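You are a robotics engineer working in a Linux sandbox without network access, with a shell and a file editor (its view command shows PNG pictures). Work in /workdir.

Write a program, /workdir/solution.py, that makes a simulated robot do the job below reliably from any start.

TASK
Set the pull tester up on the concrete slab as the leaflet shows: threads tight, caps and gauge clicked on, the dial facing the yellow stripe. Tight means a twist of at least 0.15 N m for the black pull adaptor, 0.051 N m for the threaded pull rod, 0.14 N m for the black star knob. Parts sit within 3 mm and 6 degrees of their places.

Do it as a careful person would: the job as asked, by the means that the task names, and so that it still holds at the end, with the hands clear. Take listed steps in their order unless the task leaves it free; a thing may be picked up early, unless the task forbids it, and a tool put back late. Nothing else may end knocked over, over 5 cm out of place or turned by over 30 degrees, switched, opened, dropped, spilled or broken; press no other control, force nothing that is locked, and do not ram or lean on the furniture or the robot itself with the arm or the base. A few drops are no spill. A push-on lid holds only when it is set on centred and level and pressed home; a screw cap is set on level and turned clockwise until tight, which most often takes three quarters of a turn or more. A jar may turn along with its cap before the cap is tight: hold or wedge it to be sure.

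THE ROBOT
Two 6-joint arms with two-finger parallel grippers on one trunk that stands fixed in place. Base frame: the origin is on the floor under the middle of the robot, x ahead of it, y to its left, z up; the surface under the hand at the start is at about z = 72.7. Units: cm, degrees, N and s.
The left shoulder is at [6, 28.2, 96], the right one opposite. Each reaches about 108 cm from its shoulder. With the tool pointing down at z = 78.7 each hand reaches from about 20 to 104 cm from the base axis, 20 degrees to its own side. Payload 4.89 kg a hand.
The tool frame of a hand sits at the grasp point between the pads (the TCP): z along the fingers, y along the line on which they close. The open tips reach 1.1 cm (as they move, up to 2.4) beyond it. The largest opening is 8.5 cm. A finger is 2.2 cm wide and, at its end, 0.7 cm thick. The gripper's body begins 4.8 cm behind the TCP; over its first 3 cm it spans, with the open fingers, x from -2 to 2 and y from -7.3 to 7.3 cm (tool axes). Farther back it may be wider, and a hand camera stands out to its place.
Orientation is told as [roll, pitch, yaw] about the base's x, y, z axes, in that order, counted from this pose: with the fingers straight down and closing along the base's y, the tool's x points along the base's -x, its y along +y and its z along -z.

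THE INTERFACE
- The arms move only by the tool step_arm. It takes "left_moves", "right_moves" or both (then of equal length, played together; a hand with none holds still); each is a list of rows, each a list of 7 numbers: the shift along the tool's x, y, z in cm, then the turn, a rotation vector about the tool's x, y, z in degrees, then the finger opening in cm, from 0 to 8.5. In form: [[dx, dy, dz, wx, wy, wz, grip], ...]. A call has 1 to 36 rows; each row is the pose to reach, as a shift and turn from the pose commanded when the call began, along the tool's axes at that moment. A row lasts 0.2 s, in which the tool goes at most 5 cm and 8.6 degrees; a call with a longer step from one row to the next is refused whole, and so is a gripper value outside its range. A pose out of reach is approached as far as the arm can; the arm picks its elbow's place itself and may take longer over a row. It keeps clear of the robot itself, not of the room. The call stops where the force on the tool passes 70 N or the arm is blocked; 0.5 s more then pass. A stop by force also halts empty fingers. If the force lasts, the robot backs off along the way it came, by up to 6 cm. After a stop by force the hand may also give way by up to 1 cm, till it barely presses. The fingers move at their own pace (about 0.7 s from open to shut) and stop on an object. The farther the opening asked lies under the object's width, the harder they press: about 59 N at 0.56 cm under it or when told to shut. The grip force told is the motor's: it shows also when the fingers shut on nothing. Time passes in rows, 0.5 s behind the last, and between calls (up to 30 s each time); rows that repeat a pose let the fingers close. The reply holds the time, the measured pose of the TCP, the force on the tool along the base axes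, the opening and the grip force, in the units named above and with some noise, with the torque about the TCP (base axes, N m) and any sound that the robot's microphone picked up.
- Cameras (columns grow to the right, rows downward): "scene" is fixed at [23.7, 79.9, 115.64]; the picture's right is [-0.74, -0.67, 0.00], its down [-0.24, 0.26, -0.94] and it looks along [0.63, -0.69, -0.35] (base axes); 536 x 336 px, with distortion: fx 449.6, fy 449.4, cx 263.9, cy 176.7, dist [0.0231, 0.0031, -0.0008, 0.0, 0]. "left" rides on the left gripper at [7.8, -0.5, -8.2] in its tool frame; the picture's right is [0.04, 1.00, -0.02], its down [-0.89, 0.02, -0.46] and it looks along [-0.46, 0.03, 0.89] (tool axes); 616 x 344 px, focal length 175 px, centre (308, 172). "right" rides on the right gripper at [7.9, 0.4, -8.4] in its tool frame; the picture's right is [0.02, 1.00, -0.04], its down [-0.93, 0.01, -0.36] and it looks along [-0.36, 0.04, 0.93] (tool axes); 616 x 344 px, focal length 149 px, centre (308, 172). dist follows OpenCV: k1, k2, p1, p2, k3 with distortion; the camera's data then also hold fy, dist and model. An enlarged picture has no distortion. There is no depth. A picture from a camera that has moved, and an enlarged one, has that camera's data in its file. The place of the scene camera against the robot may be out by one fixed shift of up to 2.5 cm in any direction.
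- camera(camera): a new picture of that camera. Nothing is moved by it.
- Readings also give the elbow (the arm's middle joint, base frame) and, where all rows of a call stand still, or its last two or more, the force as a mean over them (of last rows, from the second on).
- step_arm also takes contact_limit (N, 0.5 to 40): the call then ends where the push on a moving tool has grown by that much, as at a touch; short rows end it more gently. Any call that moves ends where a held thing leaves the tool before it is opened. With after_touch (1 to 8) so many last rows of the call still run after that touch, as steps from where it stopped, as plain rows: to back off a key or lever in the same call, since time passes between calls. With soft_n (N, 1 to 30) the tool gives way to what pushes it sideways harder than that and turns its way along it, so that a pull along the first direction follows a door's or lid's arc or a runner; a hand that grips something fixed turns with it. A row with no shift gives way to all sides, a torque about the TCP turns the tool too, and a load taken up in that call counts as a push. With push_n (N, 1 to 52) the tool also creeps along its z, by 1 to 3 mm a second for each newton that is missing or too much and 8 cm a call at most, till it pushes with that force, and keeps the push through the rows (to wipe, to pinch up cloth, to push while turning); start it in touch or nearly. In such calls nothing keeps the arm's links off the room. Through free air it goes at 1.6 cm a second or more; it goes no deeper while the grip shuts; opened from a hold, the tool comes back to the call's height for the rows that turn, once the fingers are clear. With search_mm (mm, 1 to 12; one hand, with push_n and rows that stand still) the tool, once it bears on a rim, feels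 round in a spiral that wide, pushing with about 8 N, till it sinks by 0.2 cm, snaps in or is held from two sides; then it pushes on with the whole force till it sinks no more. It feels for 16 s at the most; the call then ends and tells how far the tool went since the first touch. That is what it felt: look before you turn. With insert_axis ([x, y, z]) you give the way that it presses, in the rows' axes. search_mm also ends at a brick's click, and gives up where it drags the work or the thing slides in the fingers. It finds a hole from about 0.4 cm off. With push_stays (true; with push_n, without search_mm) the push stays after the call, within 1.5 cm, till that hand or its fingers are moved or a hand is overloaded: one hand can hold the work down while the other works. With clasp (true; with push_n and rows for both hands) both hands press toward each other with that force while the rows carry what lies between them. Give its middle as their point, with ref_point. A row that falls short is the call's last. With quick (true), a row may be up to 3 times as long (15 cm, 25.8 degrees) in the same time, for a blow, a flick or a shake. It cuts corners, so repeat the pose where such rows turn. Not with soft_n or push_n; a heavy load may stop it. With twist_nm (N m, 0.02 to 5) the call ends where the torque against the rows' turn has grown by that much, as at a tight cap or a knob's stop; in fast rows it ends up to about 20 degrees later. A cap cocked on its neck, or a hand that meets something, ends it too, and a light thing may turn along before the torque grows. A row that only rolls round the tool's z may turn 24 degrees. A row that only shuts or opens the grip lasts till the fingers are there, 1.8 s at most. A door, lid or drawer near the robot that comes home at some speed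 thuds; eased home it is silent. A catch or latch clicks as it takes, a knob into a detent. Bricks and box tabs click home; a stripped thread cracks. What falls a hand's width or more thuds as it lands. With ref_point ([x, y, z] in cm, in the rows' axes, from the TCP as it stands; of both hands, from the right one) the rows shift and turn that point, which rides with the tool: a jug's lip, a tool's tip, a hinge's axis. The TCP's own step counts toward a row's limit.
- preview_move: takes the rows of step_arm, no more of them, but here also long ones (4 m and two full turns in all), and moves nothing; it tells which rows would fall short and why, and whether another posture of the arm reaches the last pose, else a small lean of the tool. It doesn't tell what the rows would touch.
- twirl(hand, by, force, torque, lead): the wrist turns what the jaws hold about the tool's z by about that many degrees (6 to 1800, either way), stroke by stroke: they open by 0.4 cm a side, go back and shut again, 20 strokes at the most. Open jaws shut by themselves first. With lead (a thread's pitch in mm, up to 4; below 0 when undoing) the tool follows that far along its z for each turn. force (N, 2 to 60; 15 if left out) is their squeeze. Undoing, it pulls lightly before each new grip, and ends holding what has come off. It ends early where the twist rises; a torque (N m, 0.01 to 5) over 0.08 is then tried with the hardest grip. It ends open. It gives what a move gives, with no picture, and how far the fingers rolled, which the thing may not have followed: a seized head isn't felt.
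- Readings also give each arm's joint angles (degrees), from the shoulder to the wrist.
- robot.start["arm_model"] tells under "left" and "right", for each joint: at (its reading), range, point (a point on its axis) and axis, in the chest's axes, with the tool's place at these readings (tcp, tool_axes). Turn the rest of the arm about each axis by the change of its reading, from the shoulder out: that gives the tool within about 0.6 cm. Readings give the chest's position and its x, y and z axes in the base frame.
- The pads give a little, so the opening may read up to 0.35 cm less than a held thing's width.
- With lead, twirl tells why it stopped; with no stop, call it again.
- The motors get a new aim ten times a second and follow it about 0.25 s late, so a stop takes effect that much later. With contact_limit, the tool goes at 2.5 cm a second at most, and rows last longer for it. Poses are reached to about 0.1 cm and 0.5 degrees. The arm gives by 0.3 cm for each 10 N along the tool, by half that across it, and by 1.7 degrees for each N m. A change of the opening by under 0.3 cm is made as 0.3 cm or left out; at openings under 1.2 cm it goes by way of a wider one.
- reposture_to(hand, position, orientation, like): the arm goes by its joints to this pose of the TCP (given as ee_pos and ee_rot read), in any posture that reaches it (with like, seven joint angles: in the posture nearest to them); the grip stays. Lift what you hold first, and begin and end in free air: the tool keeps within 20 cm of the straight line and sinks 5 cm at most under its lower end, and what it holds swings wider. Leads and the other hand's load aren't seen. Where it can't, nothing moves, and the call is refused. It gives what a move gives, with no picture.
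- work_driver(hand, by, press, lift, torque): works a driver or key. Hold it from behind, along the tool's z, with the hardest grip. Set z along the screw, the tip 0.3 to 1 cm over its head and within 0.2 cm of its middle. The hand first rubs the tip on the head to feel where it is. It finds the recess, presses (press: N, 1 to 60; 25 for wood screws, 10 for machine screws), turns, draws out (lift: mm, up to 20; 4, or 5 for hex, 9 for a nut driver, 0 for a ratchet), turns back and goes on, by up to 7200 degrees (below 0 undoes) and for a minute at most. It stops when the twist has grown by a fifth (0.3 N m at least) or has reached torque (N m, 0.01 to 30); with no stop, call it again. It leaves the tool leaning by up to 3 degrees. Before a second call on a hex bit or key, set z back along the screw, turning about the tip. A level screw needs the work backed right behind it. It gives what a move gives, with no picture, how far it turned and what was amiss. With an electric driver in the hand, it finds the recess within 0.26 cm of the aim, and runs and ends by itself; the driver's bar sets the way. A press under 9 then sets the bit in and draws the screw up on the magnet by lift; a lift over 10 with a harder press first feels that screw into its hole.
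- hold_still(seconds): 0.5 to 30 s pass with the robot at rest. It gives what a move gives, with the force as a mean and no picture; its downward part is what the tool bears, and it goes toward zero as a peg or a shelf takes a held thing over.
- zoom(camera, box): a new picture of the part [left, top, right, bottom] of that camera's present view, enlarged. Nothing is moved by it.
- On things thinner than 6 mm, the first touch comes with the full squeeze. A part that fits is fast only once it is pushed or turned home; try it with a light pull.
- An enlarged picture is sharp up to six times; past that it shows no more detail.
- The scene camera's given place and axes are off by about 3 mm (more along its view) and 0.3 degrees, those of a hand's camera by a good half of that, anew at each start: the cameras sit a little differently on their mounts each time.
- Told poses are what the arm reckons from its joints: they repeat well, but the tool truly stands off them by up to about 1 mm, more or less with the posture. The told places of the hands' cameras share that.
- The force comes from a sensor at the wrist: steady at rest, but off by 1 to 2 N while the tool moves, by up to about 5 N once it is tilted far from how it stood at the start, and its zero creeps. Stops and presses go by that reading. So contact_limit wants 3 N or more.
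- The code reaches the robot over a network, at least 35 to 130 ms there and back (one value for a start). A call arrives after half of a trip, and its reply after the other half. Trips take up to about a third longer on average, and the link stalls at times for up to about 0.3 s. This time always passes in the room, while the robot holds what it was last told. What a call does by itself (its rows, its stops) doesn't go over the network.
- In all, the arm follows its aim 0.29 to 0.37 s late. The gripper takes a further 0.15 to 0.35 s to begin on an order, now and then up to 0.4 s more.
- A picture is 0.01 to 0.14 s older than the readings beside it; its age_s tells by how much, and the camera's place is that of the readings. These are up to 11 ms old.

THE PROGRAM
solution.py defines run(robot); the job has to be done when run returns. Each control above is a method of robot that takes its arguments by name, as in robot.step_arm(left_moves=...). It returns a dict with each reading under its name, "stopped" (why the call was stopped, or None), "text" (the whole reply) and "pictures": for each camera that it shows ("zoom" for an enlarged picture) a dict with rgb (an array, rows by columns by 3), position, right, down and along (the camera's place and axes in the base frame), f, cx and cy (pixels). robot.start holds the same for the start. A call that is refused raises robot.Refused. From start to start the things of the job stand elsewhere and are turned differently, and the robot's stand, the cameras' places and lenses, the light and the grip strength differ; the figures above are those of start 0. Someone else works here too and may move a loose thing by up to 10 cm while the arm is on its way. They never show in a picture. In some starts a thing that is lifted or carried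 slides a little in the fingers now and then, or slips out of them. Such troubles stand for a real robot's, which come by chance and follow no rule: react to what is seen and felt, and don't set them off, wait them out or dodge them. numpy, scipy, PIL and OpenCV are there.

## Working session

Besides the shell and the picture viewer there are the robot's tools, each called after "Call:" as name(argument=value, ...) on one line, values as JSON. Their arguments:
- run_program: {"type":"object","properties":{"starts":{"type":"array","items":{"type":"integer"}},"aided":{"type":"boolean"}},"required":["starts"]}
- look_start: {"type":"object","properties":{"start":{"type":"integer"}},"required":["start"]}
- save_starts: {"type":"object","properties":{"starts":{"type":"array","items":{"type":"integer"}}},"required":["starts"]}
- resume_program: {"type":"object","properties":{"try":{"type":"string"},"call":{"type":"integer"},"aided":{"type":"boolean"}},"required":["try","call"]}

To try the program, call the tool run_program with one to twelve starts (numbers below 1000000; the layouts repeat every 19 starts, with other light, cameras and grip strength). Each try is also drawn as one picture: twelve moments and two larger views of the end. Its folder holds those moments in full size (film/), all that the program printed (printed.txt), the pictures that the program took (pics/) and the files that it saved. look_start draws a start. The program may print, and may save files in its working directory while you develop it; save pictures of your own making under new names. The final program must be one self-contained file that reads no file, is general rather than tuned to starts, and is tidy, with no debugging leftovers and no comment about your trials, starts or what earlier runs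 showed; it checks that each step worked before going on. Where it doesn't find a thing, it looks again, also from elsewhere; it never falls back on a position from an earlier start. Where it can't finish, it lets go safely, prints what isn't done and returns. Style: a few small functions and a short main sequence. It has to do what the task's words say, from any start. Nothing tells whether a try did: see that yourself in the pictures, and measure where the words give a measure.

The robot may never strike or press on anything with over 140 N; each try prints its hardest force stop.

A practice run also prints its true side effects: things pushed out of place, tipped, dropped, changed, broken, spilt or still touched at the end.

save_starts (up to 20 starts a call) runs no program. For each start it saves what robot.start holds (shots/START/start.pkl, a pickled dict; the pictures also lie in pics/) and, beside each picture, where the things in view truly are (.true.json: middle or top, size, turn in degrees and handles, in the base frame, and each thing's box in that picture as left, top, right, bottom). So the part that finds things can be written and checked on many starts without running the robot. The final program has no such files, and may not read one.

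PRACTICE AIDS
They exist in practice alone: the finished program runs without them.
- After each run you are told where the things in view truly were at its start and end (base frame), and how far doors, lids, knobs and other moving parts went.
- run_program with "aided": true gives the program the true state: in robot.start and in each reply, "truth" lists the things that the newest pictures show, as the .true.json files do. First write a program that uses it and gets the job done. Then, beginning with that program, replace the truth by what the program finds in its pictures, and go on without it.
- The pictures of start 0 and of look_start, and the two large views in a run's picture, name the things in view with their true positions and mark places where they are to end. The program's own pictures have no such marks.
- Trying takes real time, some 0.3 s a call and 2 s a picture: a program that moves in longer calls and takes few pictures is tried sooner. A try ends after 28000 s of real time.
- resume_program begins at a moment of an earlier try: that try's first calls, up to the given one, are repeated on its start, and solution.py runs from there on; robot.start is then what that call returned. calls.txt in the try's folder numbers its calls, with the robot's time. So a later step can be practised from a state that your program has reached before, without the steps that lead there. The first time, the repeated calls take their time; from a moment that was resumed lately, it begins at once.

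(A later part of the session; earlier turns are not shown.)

Call:
run_program(starts=[0,2,5,6,7,9,10,11,12,13], aided=true)

```text
start 0: the program ran to its end; ended at 1195 s after 628 calls; force stops 0; side effects: none; picture: runs/022_start0/film.png
truly, at the start (base frame, cm): tester foot plate middle [68.5, 33.5, 73.3], turned 132.0 degrees; red tester bridge middle [84.7, 42.2, 73.8], turned 170.0 degrees; blue load cell middle [88.2, 28.5, 74.1], turned 166.0 degrees; tester leg middle [92.0, -13.8, 79.1], turned 112.0 degrees; bearing washer middle [83.6, -20.7, 74.7], turned -93.0 degrees; tester leg middle [91.9, -19.4, 79.1], turned 110.0 degrees; bearing washer middle [83.4, -27.4, 74.7], turned 95.0 degrees; brass ball cage middle [83.8, -14.0, 74.7], turned -89.0 degrees; black pull adaptor middle [97.6, -6.1, 74.3], turned 5.0 degrees; threaded pull rod middle [91.7, -25.1, 80.6], turned 53.0 degrees; black star knob middle [71.4, -33.2, 75.3], turned -92.0 degrees; load gauge middle [105.1, -11.6, 73.8], turned 20.0 degrees; black leg cap middle [65.3, -9.6, 73.6], turned 97.0 degrees; black leg cap middle [105.5, 6.6, 73.6], turned -83.0 degrees; concrete test slab middle [85.1, 8.4, 76.6], turned -84.0 degrees; tester parts board middle [83.0, -22.7, 74.1], turned -92.0 degrees
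truly, at the end (base frame, cm): tester foot plate middle [85.0, 8.4, 79.5], turned 95.0 degrees; red tester bridge middle [85.1, 8.4, 87.1], turned 96.0 degrees; blue load cell middle [88.2, 28.5, 74.1], turned 166.0 degrees; tester leg middle [85.7, 1.5, 83.8], turned 141.0 degrees; bearing washer middle [83.6, -20.7, 74.7], turned -93.0 degrees; tester leg middle [84.4, 15.3, 83.8], turned 138.0 degrees; bearing washer middle [83.4, -27.4, 74.7], turned 95.0 degrees; brass ball cage middle [83.8, -14.0, 74.7], turned -89.0 degrees; black pull adaptor middle [85.0, 8.4, 80.5], turned -108.0 degrees; threaded pull rod middle [85.0, 8.4, 87.2], turned 159.0 degrees; black star knob middle [71.4, -33.2, 75.3], turned -92.0 degrees; load gauge middle [105.1, -11.6, 73.8], turned 20.0 degrees; black leg cap middle [84.4, 15.3, 88.5], turned 89.0 degrees; black leg cap middle [85.7, 1.5, 88.7], turned 42.0 degrees

start 2: the program ran to its end; ended at 2150 s after 1273 calls; force stops 1, the hardest at 127 N; side effects: pt slab was pushed out of place; picture: runs/022_start2/film.png
truly, at the start (base frame, cm): tester foot plate middle [52.1, 45.7, 73.6], turned -109.0 degrees; red tester bridge middle [67.7, 37.9, 74.1], turned 71.0 degrees; blue load cell middle [77.0, 28.5, 74.5], turned 50.0 degrees; tester leg middle [74.5, -11.7, 79.8], turned 67.0 degrees; bearing washer middle [65.7, -19.0, 75.1], turned 104.0 degrees; tester leg middle [74.3, -17.6, 79.8], turned 172.0 degrees; bearing washer middle [65.5, -26.0, 75.1], turned 89.0 degrees; brass ball cage middle [65.9, -12.0, 75.1], turned -108.0 degrees; black pull adaptor middle [85.4, 18.5, 74.7], turned 22.0 degrees; threaded pull rod middle [74.2, -23.5, 81.3], turned 48.0 degrees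; black star knob middle [54.3, -40.2, 74.7], turned -145.0 degrees; load gauge middle [69.9, -40.1, 74.2], turned -61.0 degrees; black leg cap middle [47.6, -24.5, 73.9], turned 123.0 degrees; black leg cap middle [57.2, -16.5, 74.9], turned -173.0 degrees; tester parts board middle [65.1, -21.1, 74.4], turned -92.0 degrees; concrete test slab middle [67.4, 10.8, 77.1], turned -65.0 degrees
truly, at the end (base frame, cm): tester foot plate middle [67.7, 4.5, 80.1], turned 54.0 degrees; red tester bridge middle [67.7, 4.4, 88.1], turned -126.0 degrees; blue load cell middle [65.4, 6.1, 90.2], turned -126.0 degrees; tester leg middle [63.4, -1.5, 84.6], turned 64.0 degrees; bearing washer middle [67.8, 4.5, 93.2], turned 62.0 degrees; tester leg middle [72.0, 10.4, 84.6], turned 147.0 degrees; bearing washer middle [67.8, 4.6, 92.0], turned 42.0 degrees; brass ball cage middle [67.8, 4.5, 92.6], turned -156.0 degrees; black pull adaptor middle [67.8, 4.5, 81.2], turned -153.0 degrees; threaded pull rod middle [67.8, 4.5, 88.3], turned 20.0 degrees; black star knob middle [67.8, 4.5, 95.1], turned 109.0 degrees; load gauge middle [62.3, 8.4, 94.4], turned 9.0 degrees; black leg cap middle [72.0, 10.4, 89.6], turned 127.0 degrees; black leg cap middle [63.4, -1.5, 89.6], turned 141.0 degrees

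start 5: the program ran to its end; ended at 1692 s after 904 calls; force stops 0; side effects: pt slab was pushed out of place; picture: runs/022_start5/film.png
truly, at the start (base frame, cm): tester foot plate middle [53.5, 34.6, 73.7], turned -116.0 degrees; red tester bridge middle [64.4, 36.7, 74.1], turned -90.0 degrees; blue load cell middle [76.9, 24.9, 74.4], turned -55.0 degrees; tester leg middle [77.2, -11.9, 79.0], turned 77.0 degrees; bearing washer middle [70.2, -18.9, 75.0], turned -76.0 degrees; tester leg middle [77.9, -22.1, 79.0], turned -3.0 degrees; bearing washer middle [70.6, -24.8, 75.0], turned 116.0 degrees; brass ball cage middle [69.8, -12.8, 75.0], turned 76.0 degrees; black pull adaptor middle [88.0, -32.1, 74.6], turned -24.0 degrees; threaded pull rod middle [77.6, -17.0, 80.3], turned -54.0 degrees; black star knob middle [61.1, -37.8, 74.6], turned -80.0 degrees; load gauge middle [71.8, -36.7, 74.2], turned 50.0 degrees; black leg cap middle [82.9, -12.1, 73.9], turned 141.0 degrees; black leg cap middle [55.9, 6.8, 73.9], turned -155.0 degrees; tester parts board middle [69.9, -20.7, 74.4], turned -86.0 degrees; concrete test slab middle [69.2, 9.1, 76.7], turned -112.0 degrees
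truly, at the end (base frame, cm): tester foot plate middle [67.7, 16.1, 79.3], turned -36.0 degrees; red tester bridge middle [67.7, 16.1, 86.2], turned -35.0 degrees; blue load cell middle [66.3, 14.1, 88.0], turned -35.0 degrees; tester leg middle [72.8, 12.4, 83.2], turned 164.0 degrees; bearing washer middle [67.7, 16.0, 89.5], turned 16.0 degrees; tester leg middle [62.5, 19.7, 83.2], turned 90.0 degrees; bearing washer middle [67.7, 16.0, 90.6], turned -146.0 degrees; brass ball cage middle [67.7, 16.0, 90.0], turned 174.0 degrees; black pull adaptor middle [67.7, 16.1, 80.2], turned -157.0 degrees; threaded pull rod middle [67.7, 16.1, 86.4], turned -22.0 degrees; black star knob middle [67.7, 16.1, 92.3], turned -131.0 degrees; load gauge middle [64.4, 11.3, 91.6], turned -170.0 degrees; black leg cap middle [62.5, 19.7, 87.5], turned -118.0 degrees; black leg cap middle [72.8, 12.4, 87.5], turned -34.0 degrees

start 6: the program ran to its end; ended at 1410 s after 671 calls; force stops 0; side effects: none; picture: runs/022_start6/film.png
truly, at the start (base frame, cm): tester foot plate middle [48.4, 27.9, 74.3], turned 62.0 degrees; red tester bridge middle [61.3, 33.8, 74.8], turned -77.0 degrees; blue load cell middle [77.3, 23.4, 75.2], turned -89.0 degrees; tester leg middle [75.6, -25.8, 80.4], turned 5.0 degrees; bearing washer middle [65.8, -15.5, 75.8], turned 107.0 degrees; tester leg middle [74.9, -19.9, 80.4], turned 92.0 degrees; bearing washer middle [66.6, -22.5, 75.8], turned -100.0 degrees; brass ball cage middle [67.4, -29.4, 75.8], turned 101.0 degrees; black pull adaptor middle [51.9, -38.6, 75.4], turned 19.0 degrees; threaded pull rod middle [74.3, -14.1, 81.9], turned 100.0 degrees; black star knob middle [57.5, -23.5, 76.4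], turned -135.0 degrees; load gauge middle [63.1, -42.8, 74.9], turned -101.0 degrees; black leg cap middle [53.3, -1.6, 74.6], turned -164.0 degrees; black leg cap middle [46.9, -11.3, 74.6], turned -129.0 degrees; concrete test slab middle [66.1, 4.5, 77.7], turned -84.0 degrees; tester parts board middle [66.3, -24.7, 75.1], turned -84.0 degrees
truly, at the end (base frame, cm): tester foot plate middle [66.1, 4.5, 80.7], turned -83.0 degrees; red tester bridge middle [66.1, 4.5, 88.7], turned -83.0 degrees; blue load cell middle [63.3, 4.2, 90.8], turned -83.0 degrees; tester leg middle [65.3, 11.8, 85.2], turned 85.0 degrees; bearing washer middle [66.1, 4.5, 92.6], turned 76.0 degrees; tester leg middle [67.0, -2.8, 85.2], turned 140.0 degrees; bearing washer middle [66.1, 4.5, 93.7], turned -84.0 degrees; brass ball cage middle [66.1, 4.5, 93.2], turned 127.0 degrees; black pull adaptor middle [66.1, 4.5, 81.8], turned -86.0 degrees; threaded pull rod middle [66.1, 4.5, 88.9], turned 116.0 degrees; black star knob middle [66.1, 4.5, 95.7], turned 163.0 degrees; load gauge middle [59.5, 3.7, 94.9], turned -83.0 degrees; black leg cap middle [67.0, -2.8, 90.2], turned -112.0 degrees; black leg cap middle [65.3, 11.8, 90.2], turned -102.0 degrees

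start 7: the program ran to its end; ended at 1551 s after 791 calls; force stops 0; side effects: none; picture: runs/022_start7/film.png
truly, at the start (base frame, cm): tester foot plate middle [43.0, 30.6, 73.1], turned -120.0 degrees; red tester bridge middle [56.0, 37.4, 73.5], turned -107.0 degrees; blue load cell middle [69.9, 30.9, 73.9], turned -114.0 degrees; tester leg middle [69.4, -14.3, 78.8], turned 126.0 degrees; bearing washer middle [61.1, -21.1, 74.4], turned 106.0 degrees; tester leg middle [69.1, -25.4, 78.8], turned 116.0 degrees; bearing washer middle [60.9, -27.7, 74.4], turned 106.0 degrees; brass ball cage middle [61.3, -14.6, 74.5], turned 96.0 degrees; black pull adaptor middle [46.5, 14.2, 74.1], turned 68.0 degrees; threaded pull rod middle [69.2, -19.8, 80.2], turned 48.0 degrees; black star knob middle [57.6, -39.2, 74.1], turned -50.0 degrees; load gauge middle [44.0, -28.1, 73.6], turned -110.0 degrees; black leg cap middle [42.3, -9.6, 73.3], turned 150.0 degrees; black leg cap middle [43.6, -14.9, 73.3], turned 72.0 degrees; tester parts board middle [60.6, -23.1, 73.8], turned -92.0 degrees; concrete test slab middle [63.4, 7.2, 76.3], turned -75.0 degrees
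truly, at the end (base frame, cm): tester foot plate middle [63.6, 6.7, 79.1], turned 104.0 degrees; red tester bridge middle [63.6, 6.8, 86.6], turned 103.0 degrees; blue load cell middle [61.0, 6.2, 88.6], turned -77.0 degrees; tester leg middle [65.2, 0.1, 83.4], turned 178.0 degrees; bearing washer middle [63.5, 6.8, 90.3], turned 127.0 degrees; tester leg middle [62.0, 13.5, 83.4], turned -178.0 degrees; bearing washer middle [63.5, 6.8, 91.4], turned 131.0 degrees; brass ball cage middle [63.5, 6.8, 90.8], turned 106.0 degrees; black pull adaptor middle [63.6, 6.8, 80.2], turned 117.0 degrees; threaded pull rod middle [63.5, 6.8, 86.8], turned 72.0 degrees; black star knob middle [63.5, 6.8, 93.2], turned -154.0 degrees; load gauge middle [57.4, 5.3, 92.5], turned -77.0 degrees; black leg cap middle [62.0, 13.5, 88.1], turned -177.0 degrees; black leg cap middle [65.2, 0.1, 88.1], turned 114.0 degrees; tester parts board middle [60.6, -23.1, 73.8], turned -92.0 degrees

start 9: the program ran to its end; ended at 1053 s after 543 calls; force stops 0; side effects: none; picture: runs/022_start9/film.png
truly, at the start (base frame, cm): tester foot plate middle [72.9, 29.5, 73.3], turned -111.0 degrees; red tester bridge middle [84.7, 33.9, 73.7], turned -98.0 degrees; blue load cell middle [96.3, 33.4, 74.1], turned 78.0 degrees; tester leg middle [88.2, -14.5, 79.4], turned 175.0 degrees; bearing washer middle [79.6, -15.1, 74.7], turned 110.0 degrees; tester leg middle [88.3, -20.4, 79.4], turned 177.0 degrees; bearing washer middle [79.7, -29.2, 74.7], turned 75.0 degrees; brass ball cage middle [79.6, -22.1, 74.8], turned -83.0 degrees; black pull adaptor middle [70.2, 3.4, 74.3], turned -1.0 degrees; threaded pull rod middle [88.3, -26.4, 80.9], turned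 174.0 degrees; black star knob middle [93.7, -46.1, 74.3], turned -82.0 degrees; load gauge middle [98.0, -22.9, 73.8], turned 123.0 degrees; black leg cap middle [73.6, -43.2, 73.5], turned -10.0 degrees; black leg cap middle [67.9, -12.6, 74.5], turned -126.0 degrees; tester parts board middle [79.1, -24.3, 74.1], turned -89.0 degrees; concrete test slab middle [84.2, 6.0, 76.7], turned -76.0 degrees
truly, at the end (base frame, cm): tester foot plate middle [84.2, 5.9, 79.7], turned 105.0 degrees; red tester bridge middle [84.2, 5.9, 87.8], turned 105.0 degrees; blue load cell middle [96.3, 33.4, 74.1], turned 78.0 degrees; tester leg middle [82.3, 13.0, 84.3], turned -160.0 degrees; bearing washer middle [79.6, -15.1, 74.7], turned 110.0 degrees; tester leg middle [86.1, -1.1, 84.3], turned -145.0 degrees; bearing washer middle [79.7, -29.2, 74.7], turned 75.0 degrees; brass ball cage middle [79.6, -22.1, 74.8], turned -83.0 degrees; black pull adaptor middle [84.2, 5.9, 80.8], turned -150.0 degrees; threaded pull rod middle [84.2, 5.9, 87.9], turned 114.0 degrees; black star knob middle [93.7, -46.1, 74.3], turned -82.0 degrees; load gauge middle [98.0, -22.9, 73.8], turned 123.0 degrees; black leg cap middle [86.1, -1.2, 89.4], turned 47.0 degrees; black leg cap middle [82.3, 13.0, 89.3], turned -133.0 degrees

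start 10: the program ran to its end; ended at 1423 s after 700 calls; force stops 0; side effects: none; picture: runs/022_start10/film.png
truly, at the start (base frame, cm): tester foot plate middle [55.5, 40.2, 74.3], turned -90.0 degrees; red tester bridge middle [68.1, 53.4, 74.8], turned -108.0 degrees; blue load cell middle [79.9, 37.5, 75.1], turned -85.0 degrees; tester leg middle [84.3, -6.0, 80.2], turned 81.0 degrees; bearing washer middle [76.6, -13.9, 75.7], turned -86.0 degrees; tester leg middle [84.8, -11.7, 80.2], turned 87.0 degrees; bearing washer middle [77.2, -20.6, 75.7], turned -90.0 degrees; brass ball cage middle [76.1, -7.2, 75.7], turned 109.0 degrees; black pull adaptor middle [60.5, -35.8, 75.3], turned 41.0 degrees; threaded pull rod middle [85.2, -17.3, 81.6], turned -85.0 degrees; black star knob middle [57.1, -7.4, 75.3], turned 131.0 degrees; load gauge middle [79.7, -32.7, 74.8], turned -44.0 degrees; black leg cap middle [56.9, -20.9, 74.5], turned 40.0 degrees; black leg cap middle [98.7, -19.3, 74.5], turned 44.0 degrees; tester parts board middle [76.3, -16.0, 75.1], turned -85.0 degrees; concrete test slab middle [73.5, 15.4, 77.6], turned -73.0 degrees
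truly, at the end (base frame, cm): tester foot plate middle [73.5, 15.4, 80.5], turned 107.0 degrees; red tester bridge middle [73.5, 15.4, 88.2], turned 107.0 degrees; blue load cell middle [70.8, 14.6, 90.2], turned -73.0 degrees; tester leg middle [75.6, 8.7, 84.8], turned 131.0 degrees; bearing washer middle [73.5, 15.4, 91.9], turned -67.0 degrees; tester leg middle [71.4, 22.1, 84.8], turned 113.0 degrees; bearing washer middle [73.5, 15.4, 93.1], turned -66.0 degrees; brass ball cage middle [73.5, 15.4, 92.5], turned 128.0 degrees; black pull adaptor middle [73.5, 15.4, 81.6], turned 41.0 degrees; threaded pull rod middle [73.5, 15.4, 88.4], turned 140.0 degrees; black star knob middle [73.5, 15.4, 95.0], turned -114.0 degrees; load gauge middle [67.3, 13.5, 94.2], turned -72.0 degrees; black leg cap middle [71.4, 22.1, 89.7], turned -9.0 degrees; black leg cap middle [75.6, 8.7, 89.7], turned 86.0 degrees

start 11: the program ran to its end; ended at 1561 s after 773 calls; force stops 0; side effects: none; picture: runs/022_start11/film.png
truly, at the start (base frame, cm): tester foot plate middle [28.9, 19.5, 73.2], turned -121.0 degrees; red tester bridge middle [47.8, 34.5, 73.6], turned -44.0 degrees; blue load cell middle [39.2, 48.9, 74.0], turned -106.0 degrees; tester leg middle [55.9, -19.1, 78.6], turned -125.0 degrees; bearing washer middle [48.3, -9.3, 74.5], turned -91.0 degrees; tester leg middle [55.9, -13.9, 78.6], turned -89.0 degrees; bearing washer middle [48.4, -21.5, 74.5], turned 79.0 degrees; brass ball cage middle [48.4, -15.4, 74.5], turned -89.0 degrees; black pull adaptor middle [56.3, 10.0, 74.2], turned 178.0 degrees; threaded pull rod middle [55.8, -8.7, 79.9], turned 151.0 degrees; black star knob middle [40.9, -15.3, 75.0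], turned 9.0 degrees; load gauge middle [27.7, -28.9, 73.7], turned -179.0 degrees; black leg cap middle [71.6, 2.1, 73.5], turned 59.0 degrees; black leg cap middle [34.2, -36.6, 73.5], turned -135.0 degrees; concrete test slab middle [43.6, 9.5, 76.2], turned -99.0 degrees; pull tester leaflet middle [71.9, 32.7, 86.4], turned -91.0 degrees
truly, at the end (base frame, cm): tester foot plate middle [43.6, 9.6, 78.9], turned 80.0 degrees; red tester bridge middle [43.6, 9.7, 85.9], turned -100.0 degrees; blue load cell middle [41.1, 10.1, 87.7], turned -100.0 degrees; tester leg middle [42.4, 3.4, 82.8], turned -99.0 degrees; bearing washer middle [43.6, 9.6, 90.3], turned -76.0 degrees; tester leg middle [44.7, 16.0, 82.8], turned -104.0 degrees; bearing washer middle [43.6, 9.6, 89.3], turned -3.0 degrees; brass ball cage middle [43.6, 9.6, 89.8], turned -169.0 degrees; black pull adaptor middle [43.6, 9.6, 79.8], turned -91.0 degrees; threaded pull rod middle [43.6, 9.6, 86.1], turned 91.0 degrees; black star knob middle [43.6, 9.6, 92.0], turned 84.0 degrees; load gauge middle [37.8, 10.6, 91.3], turned -100.0 degrees; black leg cap middle [44.7, 16.0, 87.2], turned 27.0 degrees; black leg cap middle [42.4, 3.4, 87.2], turned -65.0 degrees; concrete test slab middle [43.6, 9.6, 76.2], turned -100.0 degrees; tester parts board middle [47.9, -17.3, 73.9], turned -89.0 degrees

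start 12: the program ran to its end; ended at 896 s after 519 calls; force stops 0; side effects: pt adaptor was dropped, not set down; picture: runs/022_start12/film.png
truly, at the start (base frame, cm): tester foot plate middle [30.6, 23.1, 73.0], turned 85.0 degrees; red tester bridge middle [41.8, 30.6, 73.4], turned -91.0 degrees; blue load cell middle [60.4, 23.9, 73.8], turned 86.0 degrees; tester leg middle [50.8, -20.1, 79.0], turned -169.0 degrees; bearing washer middle [41.2, -26.1, 74.4], turned 80.0 degrees; tester leg middle [49.9, -25.9, 79.0], turned -106.0 degrees; bearing washer middle [40.1, -32.9, 74.4], turned -105.0 degrees; brass ball cage middle [42.3, -19.3, 74.4], turned -96.0 degrees; black pull adaptor middle [42.5, -47.2, 74.0], turned -26.0 degrees; threaded pull rod middle [48.9, -31.7, 80.5], turned 140.0 degrees; black star knob middle [31.0, 0.1, 74.0], turned -82.0 degrees; load gauge middle [34.5, -22.3, 74.4], turned -28.0 degrees; black leg cap middle [58.2, -7.3, 73.2], turned 172.0 degrees; black leg cap middle [23.5, -41.0, 73.2], turned 124.0 degrees; concrete test slab middle [46.2, 1.4, 76.4], turned -93.0 degrees; pull tester leaflet middle [79.1, 9.0, 85.3], turned -93.0 degrees
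truly, at the end (base frame, cm): tester foot plate middle [46.2, 1.4, 79.3], turned 87.0 degrees; red tester bridge middle [41.8, 30.6, 73.4], turned -91.0 degrees; blue load cell middle [60.4, 23.9, 73.8], turned 86.0 degrees; tester leg middle [50.8, -20.1, 79.0], turned -169.0 degrees; bearing washer middle [41.2, -26.1, 74.4], turned 80.0 degrees; tester leg middle [49.9, -25.9, 79.0], turned -106.0 degrees; bearing washer middle [40.1, -32.9, 74.4], turned -105.0 degrees; brass ball cage middle [42.3, -19.3, 74.4], turned -96.0 degrees; black pull adaptor middle [45.9, -51.3, 73.6], turned 118.0 degrees; threaded pull rod middle [48.9, -31.7, 80.5], turned 140.0 degrees; black star knob middle [31.0, 0.1, 74.0], turned -82.0 degrees; load gauge middle [34.5, -22.3, 74.4], turned -28.0 degrees; black leg cap middle [58.2, -7.3, 73.2], turned 172.0 degrees; black leg cap middle [23.5, -41.0, 73.2], turned 124.0 degrees; tester parts board middle [40.4, -28.1, 73.8], turned -99.0 degrees

start 13: the program ran to its end; ended at 1628 s after 824 calls; force stops 0; side effects: none; picture: runs/022_start13/film.png
truly, at the start (base frame, cm): tester foot plate middle [60.6, 31.2, 74.3], turned 110.0 degrees; red tester bridge middle [74.1, 32.7, 74.8], turned -47.0 degrees; blue load cell middle [89.7, 47.3, 75.1], turned 170.0 degrees; tester leg middle [78.1, -18.1, 80.4], turned 45.0 degrees; bearing washer middle [69.4, -13.0, 75.7], turned -83.0 degrees; tester leg middle [78.3, -23.9, 80.4], turned 157.0 degrees; bearing washer middle [69.6, -19.9, 75.7], turned 97.0 degrees; brass ball cage middle [69.8, -26.9, 75.8], turned 92.0 degrees; black pull adaptor middle [101.6, -26.6, 75.3], turned -149.0 degrees; threaded pull rod middle [77.9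, -12.2, 81.8], turned 178.0 degrees; black star knob middle [75.1, -41.0, 75.3], turned -12.0 degrees; load gauge middle [90.8, 0.7, 74.8], turned 143.0 degrees; black leg cap middle [93.2, -16.5, 74.5], turned -85.0 degrees; black leg cap middle [59.0, -13.6, 75.5], turned -133.0 degrees; tester parts board middle [69.1, -22.1, 75.1], turned -88.0 degrees; concrete test slab middle [76.3, 7.2, 77.7], turned -92.0 degrees
truly, at the end (base frame, cm): tester foot plate middle [76.4, 7.0, 80.7], turned 88.0 degrees; red tester bridge middle [76.3, 7.1, 88.6], turned -92.0 degrees; blue load cell middle [73.7, 7.2, 90.7], turned -92.0 degrees; tester leg middle [76.7, 14.3, 85.2], turned 52.0 degrees; bearing washer middle [76.4, 7.1, 92.5], turned -89.0 degrees; tester leg middle [76.1, -0.2, 85.2], turned -164.0 degrees; bearing washer middle [76.4, 7.1, 93.6], turned 116.0 degrees; brass ball cage middle [76.4, 7.1, 93.0], turned 131.0 degrees; black pull adaptor middle [76.4, 7.0, 81.8], turned -124.0 degrees; threaded pull rod middle [76.4, 7.0, 88.8], turned 140.0 degrees; black star knob middle [76.4, 7.0, 95.6], turned -127.0 degrees; load gauge middle [69.8, 7.4, 94.8], turned -92.0 degrees; black leg cap middle [76.1, -0.2, 90.1], turned -51.0 degrees; black leg cap middle [76.7, 14.3, 90.1], turned 111.0 degrees
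```

```bash
cd /workdir; for s in 0 9 2 5 12 7 13 6 10 11; do echo "--- $s"; grep -E '^The |^Giving|^Looking|^END|!!' runs/022_start$s/log.txt | cut -c1-130 | uniq -c | head -12; done
```

```text
--- 0
      1 The adaptor: something is in the fingers' way.
      8 The cap: neither hand reaches it from above.
      1   persist !! the cap can't be put in place [624] fits [0.62 0.24 0.63]
      1 Giving up, since the cap can't be put in place. Not in place: cap, load cell, washer, ball cage, washer, star knob, gauge.
      1 END done
--- 9
      8 The cap: neither hand reaches it from above.
      1   persist !! the cap can't be put in place [539] fits [0.59 0.26 0.55]
      1 Giving up, since the cap can't be put in place. Not in place: cap, load cell, washer, ball cage, washer, star knob, gauge.
      1 END done
--- 2
      7 The cap: it didn't click.
      1 The star knob: it slipped out of the fingers.
      1   follow_slab !! the slab isn't where it was [995] fits [0.65 0.48 0.08]
      1 The gauge: the slab isn't where it was.
      7 The gauge: it didn't click.
      1   persist !! the gauge can't be put in place [1269] fits [0.23 0.51 0.51]
      1 Giving up, since the gauge can't be put in place. Not in place: gauge.
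      1 END done
--- 5
      1   inspect !! it doesn't lie as it did [340] fits [0.14 0.15 0.13]
      1 The bridge: it doesn't lie as it did.
      1   follow_slab !! the slab isn't where it was [688] fits [0.65 0.55 0.08]
      1 The gauge: the slab isn't where it was.
      4 The gauge: it slipped out of the fingers.
      3 The gauge: it didn't click.
      1   persist !! the gauge can't be put in place [900] fits [0.15 0.51 0.53]
      1 Giving up, since the gauge can't be put in place. Not in place: gauge.
      1 END done
--- 12
      1 The adaptor: it slipped out of the fingers.
      7 The adaptor: the fingers didn't close on it.
      1   persist !! the adaptor can't be put in place [514] fits [0.63 0.64 0.35]
      1 Giving up, since the adaptor can't be put in place. Not in place: adaptor, pull rod, leg, leg, bridge, cap, cap, load cell, washer
      1 END done
--- 7
      1   inspect !! it doesn't lie as it did [141] fits [0.04 0.04 0.05]
      1 The adaptor: it doesn't lie as it did.
      1 The star knob: it slipped out of the fingers.
      1 The gauge: the right hand fell short of its goal.
      1 The pull tester is set up.
      1 END done
--- 13
      1   confirm !! it doesn't sit in its place [347] fits [0.77 0.49 0.23]
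      1 The leg: it doesn't sit in its place.
      1 The cap: it slipped out of the fingers.
      1 The pull tester is set up.
      1 END done
--- 6
      1 The pull tester is set up.
      1 END done
--- 10
      1 The star knob: it slipped out of the fingers.
      1 The pull tester is set up.
      1 END done
--- 11
      1   inspect !! it doesn't lie as it did [114] fits [0.04 0.06 0.06]
      1 The foot plate: it doesn't lie as it did.
      1 The load cell: it slipped out of the fingers.
      1 The pull tester is set up.
      1 END done
```

```bash
cd /workdir && ls && wc -l src/*.py && ls runs | tail -30
```

```text
build.py
data9.py
dev
devlib.py
dump.py
dump.txt
e1.py
e2.py
e3.py
ed.py
gauges.pkl
lay.py
lg.sh
mounts9.pkl
o1
o2
pics
r0.pkl
r1.pkl
r2.pkl
runs
sheet.py
shots
sm.sh
solution.py
spots0.pkl
spots1.pkl
src
start0
t1.py
t10.py
t11.py
t12.py
t13.py
t2.py
t3.py
t4.py
t5.py
t6.py
t7.py
t8.py
t9.py
truthlib.py
v1.jpg
v2.jpg
v_scene.jpg
   66 src/a_geometry.py
  171 src/b_shapes.py
  120 src/c_vision.py
   70 src/d_search.py
   40 src/e_calib.py
  153 src/f_hand.py
  314 src/g_bench.py
  257 src/h_handle.py
  209 src/i_job.py
 1400 total
020_start13
020_start14
020_start15
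020_start18
020_start2
020_start3
020_start4
020_start5
020_start8
020_start9
021_start1
021_start10
021_start11
021_start13
021_start16
021_start2
021_start3
021_start4
021_start6
021_start7
022_start0
022_start10
022_start11
022_start12
022_start13
022_start2
022_start5
022_start6
022_start7
022_start9
```

```bash
cd /workdir && cat src/a_geometry.py src/f_hand.py
```

```text
"""Sets the pull tester up on the concrete slab. Lengths are in cm, angles in degrees."""
from contextlib import suppress
from dataclasses import dataclass, replace
from itertools import product

import cv2
import numpy as np
from numpy.linalg import inv, norm
from scipy import ndimage, optimize
from scipy.spatial import ConvexHull
from scipy.spatial.transform import Rotation


class Trouble(Exception):
    """A step did not turn out as it should."""


# ---------------------------------------------------------------- poses (4 x 4 matrices)

UP = np.array([0.0, 0.0, 1.0])
SAME = np.eye(4)
DOWNWARD = np.diag([-1.0, 1.0, -1.0, 1.0])


def shift(x=0.0, y=0.0, z=0.0):
    pose = np.eye(4)
    pose[:3, 3] = x, y, z
    return pose


def turn(x=0.0, y=0.0, z=0.0):
    pose = np.eye(4)
    pose[:3, :3] = cv2.Rodrigues(np.radians([x, y, z]))[0]
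    return pose


def turn_of(pose):
    return Rotation.from_matrix(pose[:3, :3]).as_rotvec(degrees=True)


def carry(pose, points):
    return np.asarray(points) @ pose[:3, :3].T + pose[:3, 3]


def about(point, motion):
    return shift(*point) @ motion @ shift(*-np.asarray(point))


def wrap(angle):
    return (angle + 180) % 360 - 180


def unit(v):
    return v / (norm(v, axis=-1, keepdims=True) + 1e-12)


def bearing(v):
    return np.degrees(np.arctan2(v[1], v[0]))


def swing(a, b):
    """The shortest turn, as a rotation vector, that takes direction a to b."""
    axis = np.cross(a, b)
    return unit(axis) * np.degrees(np.arctan2(norm(axis), np.dot(a, b)))


# ---------------------------------------------------------------- a hand and its arm

STILL = [[0.0] * 6]
HIGH, WIDE = 107.0, 8.5
UPPER_ARM, FOREARM, WRIST_SIDE, WRIST_LINK, TOOL_LENGTH = 42.5, 39.2, 13.3, 10.0, 24.2


def tip(gap):
    """How far the fingertips reach beyond the TCP at this opening."""
    return np.sqrt(5.715 ** 2 - (gap / 2 - 0.59) ** 2) - 3.33


@dataclass
class Load:
    """A part in the fingers, as it was when they closed."""
    shape: Shape
    held: np.ndarray   # its pose in the tool's axes, as reckoned
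    seen: np.ndarray   # the same as the camera saw it
    taken: np.ndarray  # the tool's pose
    gap: float


class Hand:
    def __init__(self, robot, name):
        self.robot, self.name, self.side = robot, name, 1 if name == "left" else -1
        self.base = np.array([6.0, 42.0 * self.side, 96.0])
        self.home = shift(37, 29 * self.side, 110) @ DOWNWARD
        self.reply, self.opening, self.sounds = robot.start, WIDE, ""
        self.mount, self.aim, self.load = SAME, self.pose, None
        self.lens = View(robot.start["pictures"][name])
        self.lens.pose = inv(self.pose) @ self.lens.pose

    def read(self, key):
        return np.array(self.reply[f"{self.name}_{key}"])

    @property
    def pose(self):
        roll, pitch, yaw = self.read("ee_rot")
        return shift(*self.read("ee_pos")) @ turn(z=yaw) @ turn(y=pitch) @ turn(x=roll) @ DOWNWARD

    @property
    def roll(self):
        return self.posture(self.pose)[1]

    def posture(self, pose):
        """For a pose of the tool: the wrist's three corners, from the tool to the forearm, and the tool's roll."""
        x, _, z, tcp = pose[:3].T
        wrist = tcp - TOOL_LENGTH * z
        out = wrist - self.base
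        heading = np.arctan2(out[1], out[0]) + self.side * np.arcsin(min(1, WRIST_SIDE / norm(out[:2])))
        across = np.array([-np.sin(heading), np.cos(heading), 0])
        ahead = unit(np.cross(z, across))
        knuckle = wrist - WRIST_LINK * ahead
        corners = np.array([wrist, knuckle, knuckle + WRIST_SIDE * self.side * across])
        return corners, np.degrees(np.arctan2(-ahead @ pose[:3, 1], -ahead @ x))

    def reaches(self, pose):
        corners, roll = self.posture(pose)
        from_other = norm(np.vstack([corners, pose[:3, 3]])[:, :2] - self.home[:2, 3] * (1, -1), axis=1).min()
        return 22 < norm(corners[2] - self.base) < 80.6 and corners[2, 0] > 20 and abs(roll) < 170 and from_other > 21

    def within_reach(self, pose, lean=0.0):
        """The pose, drawn back toward the shoulder and leant outward as far as the arm needs it."""
        out = unit((pose[:3, 3] - self.base) * (1, 1, 0))
        steps = (shift(*-out * k / 2) @ about(pose[:3, 3], turn(*np.cross(out, UP) * k * lean)) @ pose
                 for k in sorted(range(-30, 70), key=abs))
        return next(filter(self.reaches, steps), pose)

    def spheres(self, pose, opening):
        """Middles and radii of balls that wrap the fingers (their ends first), gripper, camera and forearm."""
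        half, end, lens = opening / 2, tip(opening), self.lens.eye
        fingers = [(.55, half + .35, end - .42, .55)] + [(.55, half + .75, end - z, .9) for z in (1.4, 2.5, 3.6)]
        links = np.linspace((.7, half + 2.4, end - 5.1, 1), (.7, 5.6 + .15 * half, -6.4 - .55 * half, 1), 4)
        balls = [(x * a, y * b, z, r) for x, y, z, r in [*fingers, *links] for a in (1, -1) for b in (1, -1)]
        balls += [(0, y * b, z, r) for y, z, r in ((half + 1.4, end - 5.2, 1.7), (2, -6.8, 2.1)) for b in (1, -1)]
        balls += [(x, 0, -5.6, 1) for x in (-1.2, 0, 1.2)] + [(0, 0, z, 4.5) for z in (-10.8, -15, -19.5)]
        balls += [(*lens + (.6, 0, -1.2), 3.4), (5, 0, -12, 2.5)]
        balls, corners = np.array(balls), self.posture(pose)[0]
        line = corners[2] - self.base
        along = min(UPPER_ARM, (line @ line + UPPER_ARM ** 2 - FOREARM ** 2) / (2 * norm(line)))
        upward = unit(UP - unit(line) * unit(line)[2])
        elbow = self.base + along * unit(line) + np.sqrt(UPPER_ARM ** 2 - along ** 2) * upward
        arm = np.vstack([corners[:2], (corners[:2] + corners[1:]) / 2, np.linspace(corners[2], elbow, 9)])
        return np.vstack([carry(pose, balls[:, :3]), arm]), np.r_[balls[:, 3], np.full(len(arm), 5.3)]

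    def call(self, control, **arguments):
        try:
            self.reply = control(**arguments)
        except self.robot.Refused as refusal:
            raise Trouble(f"the robot refused a move ({refusal})") from refusal
        self.aim = self.pose
        self.sounds += "".join(line for line in self.reply["text"].splitlines() if line.startswith("heard"))
        stopped = self.reply["stopped"] or ""
        if "left the tool" in stopped or self.load and self.read("finger_gap") < 0.7 * self.load.gap:
            self.load = None
            raise Trouble("it slipped out of the fingers")
        return stopped

    def step(self, rows, **options):
        rows = [[*map(float, row), float(self.opening)] for row in rows]
        return self.call(self.robot.step_arm, **{self.name + "_moves": rows}, **options)

    def grip(self, opening):
        self.opening = opening
        self.step(STILL * 3)
        return self.read("finger_gap")

    def push(self, force, rows, **options):
        """Pushes straight down, however the tool leans."""
        return self.step(STILL * rows, push_n=force, insert_axis=[float(v) for v in -self.pose[2, :3]], **options)

    def spin(self, angle, pace, pitch=0.0, **options):
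        """Rolls the tool clockwise, following a thread of this pitch."""
        angles = np.linspace(0, angle, int(np.ceil(abs(angle) / pace + 1e-9)) + 1)[1:]
        return self.step([[0, 0, pitch * a / 360, 0, 0, a] for a in angles], **options)

    def path(self, start, goal, pace):
        """Poses along a straight line, the tool rolling the way that its joint allows."""
        ends = []
        for pose in (start, goal):
            lean, roll = swing(-UP, pose[:3, 2]), self.posture(pose)[1]
            yaw = bearing(-(inv(turn(*lean)) @ pose)[:3, 0])
            ends.append(np.r_[pose[:3, 3], lean, roll + wrap(yaw - roll)])
        way = ends[1] - ends[0]
        count = int(max(norm(way[:3]) / pace, (norm(way[3:6]) + abs(way[6])) / 8)) + 1
        return [shift(*v[:3]) @ turn(*v[3:6]) @ turn(z=v[6]) @ DOWNWARD for v in np.linspace(*ends, count + 1)[1:]]

    def move(self, goal, pace=4.5, **options):
        """Goes straight to the goal. Only a move that is to end at a touch may be stopped; it tells if it was."""
        off = inv(self.aim) @ self.pose
        trust = 0.3 if norm(off[:3, 3]) < 0.17 and norm(turn_of(off)) < 1 else 1
        start = self.aim @ shift(*trust * off[:3, 3]) @ turn(*trust * turn_of(off))
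        poses = self.path(start, goal, pace) + [goal]
        for first in range(0, len(poses), 20):
            steps = [inv(start) @ pose for pose in poses[first:first + 20]]
            if self.step([[*s[:3, 3], *turn_of(s)] for s in steps], **options):
                if options:
                    return True
                raise Trouble(f"the {self.name} arm was stopped on its way")
            start = self.aim = start @ steps[-1]
        return False

    def zoom(self, box):
        picture = self.robot.zoom(camera=self.name, box=[float(v) for v in box])["pictures"]["zoom"]
        return View(picture, self.mount)

    def look(self, point, radius):
        local, size = carry(inv(self.pose), point), self.lens.size
        half = np.clip(radius * self.lens.f / carry(inv(self.lens.pose), local)[2] / size[1], 1 / 12, 0.5) * size
        middle = np.clip(self.lens.project(local), half, size - half)
        return self.zoom([*(middle - half), *(middle + half)])
```

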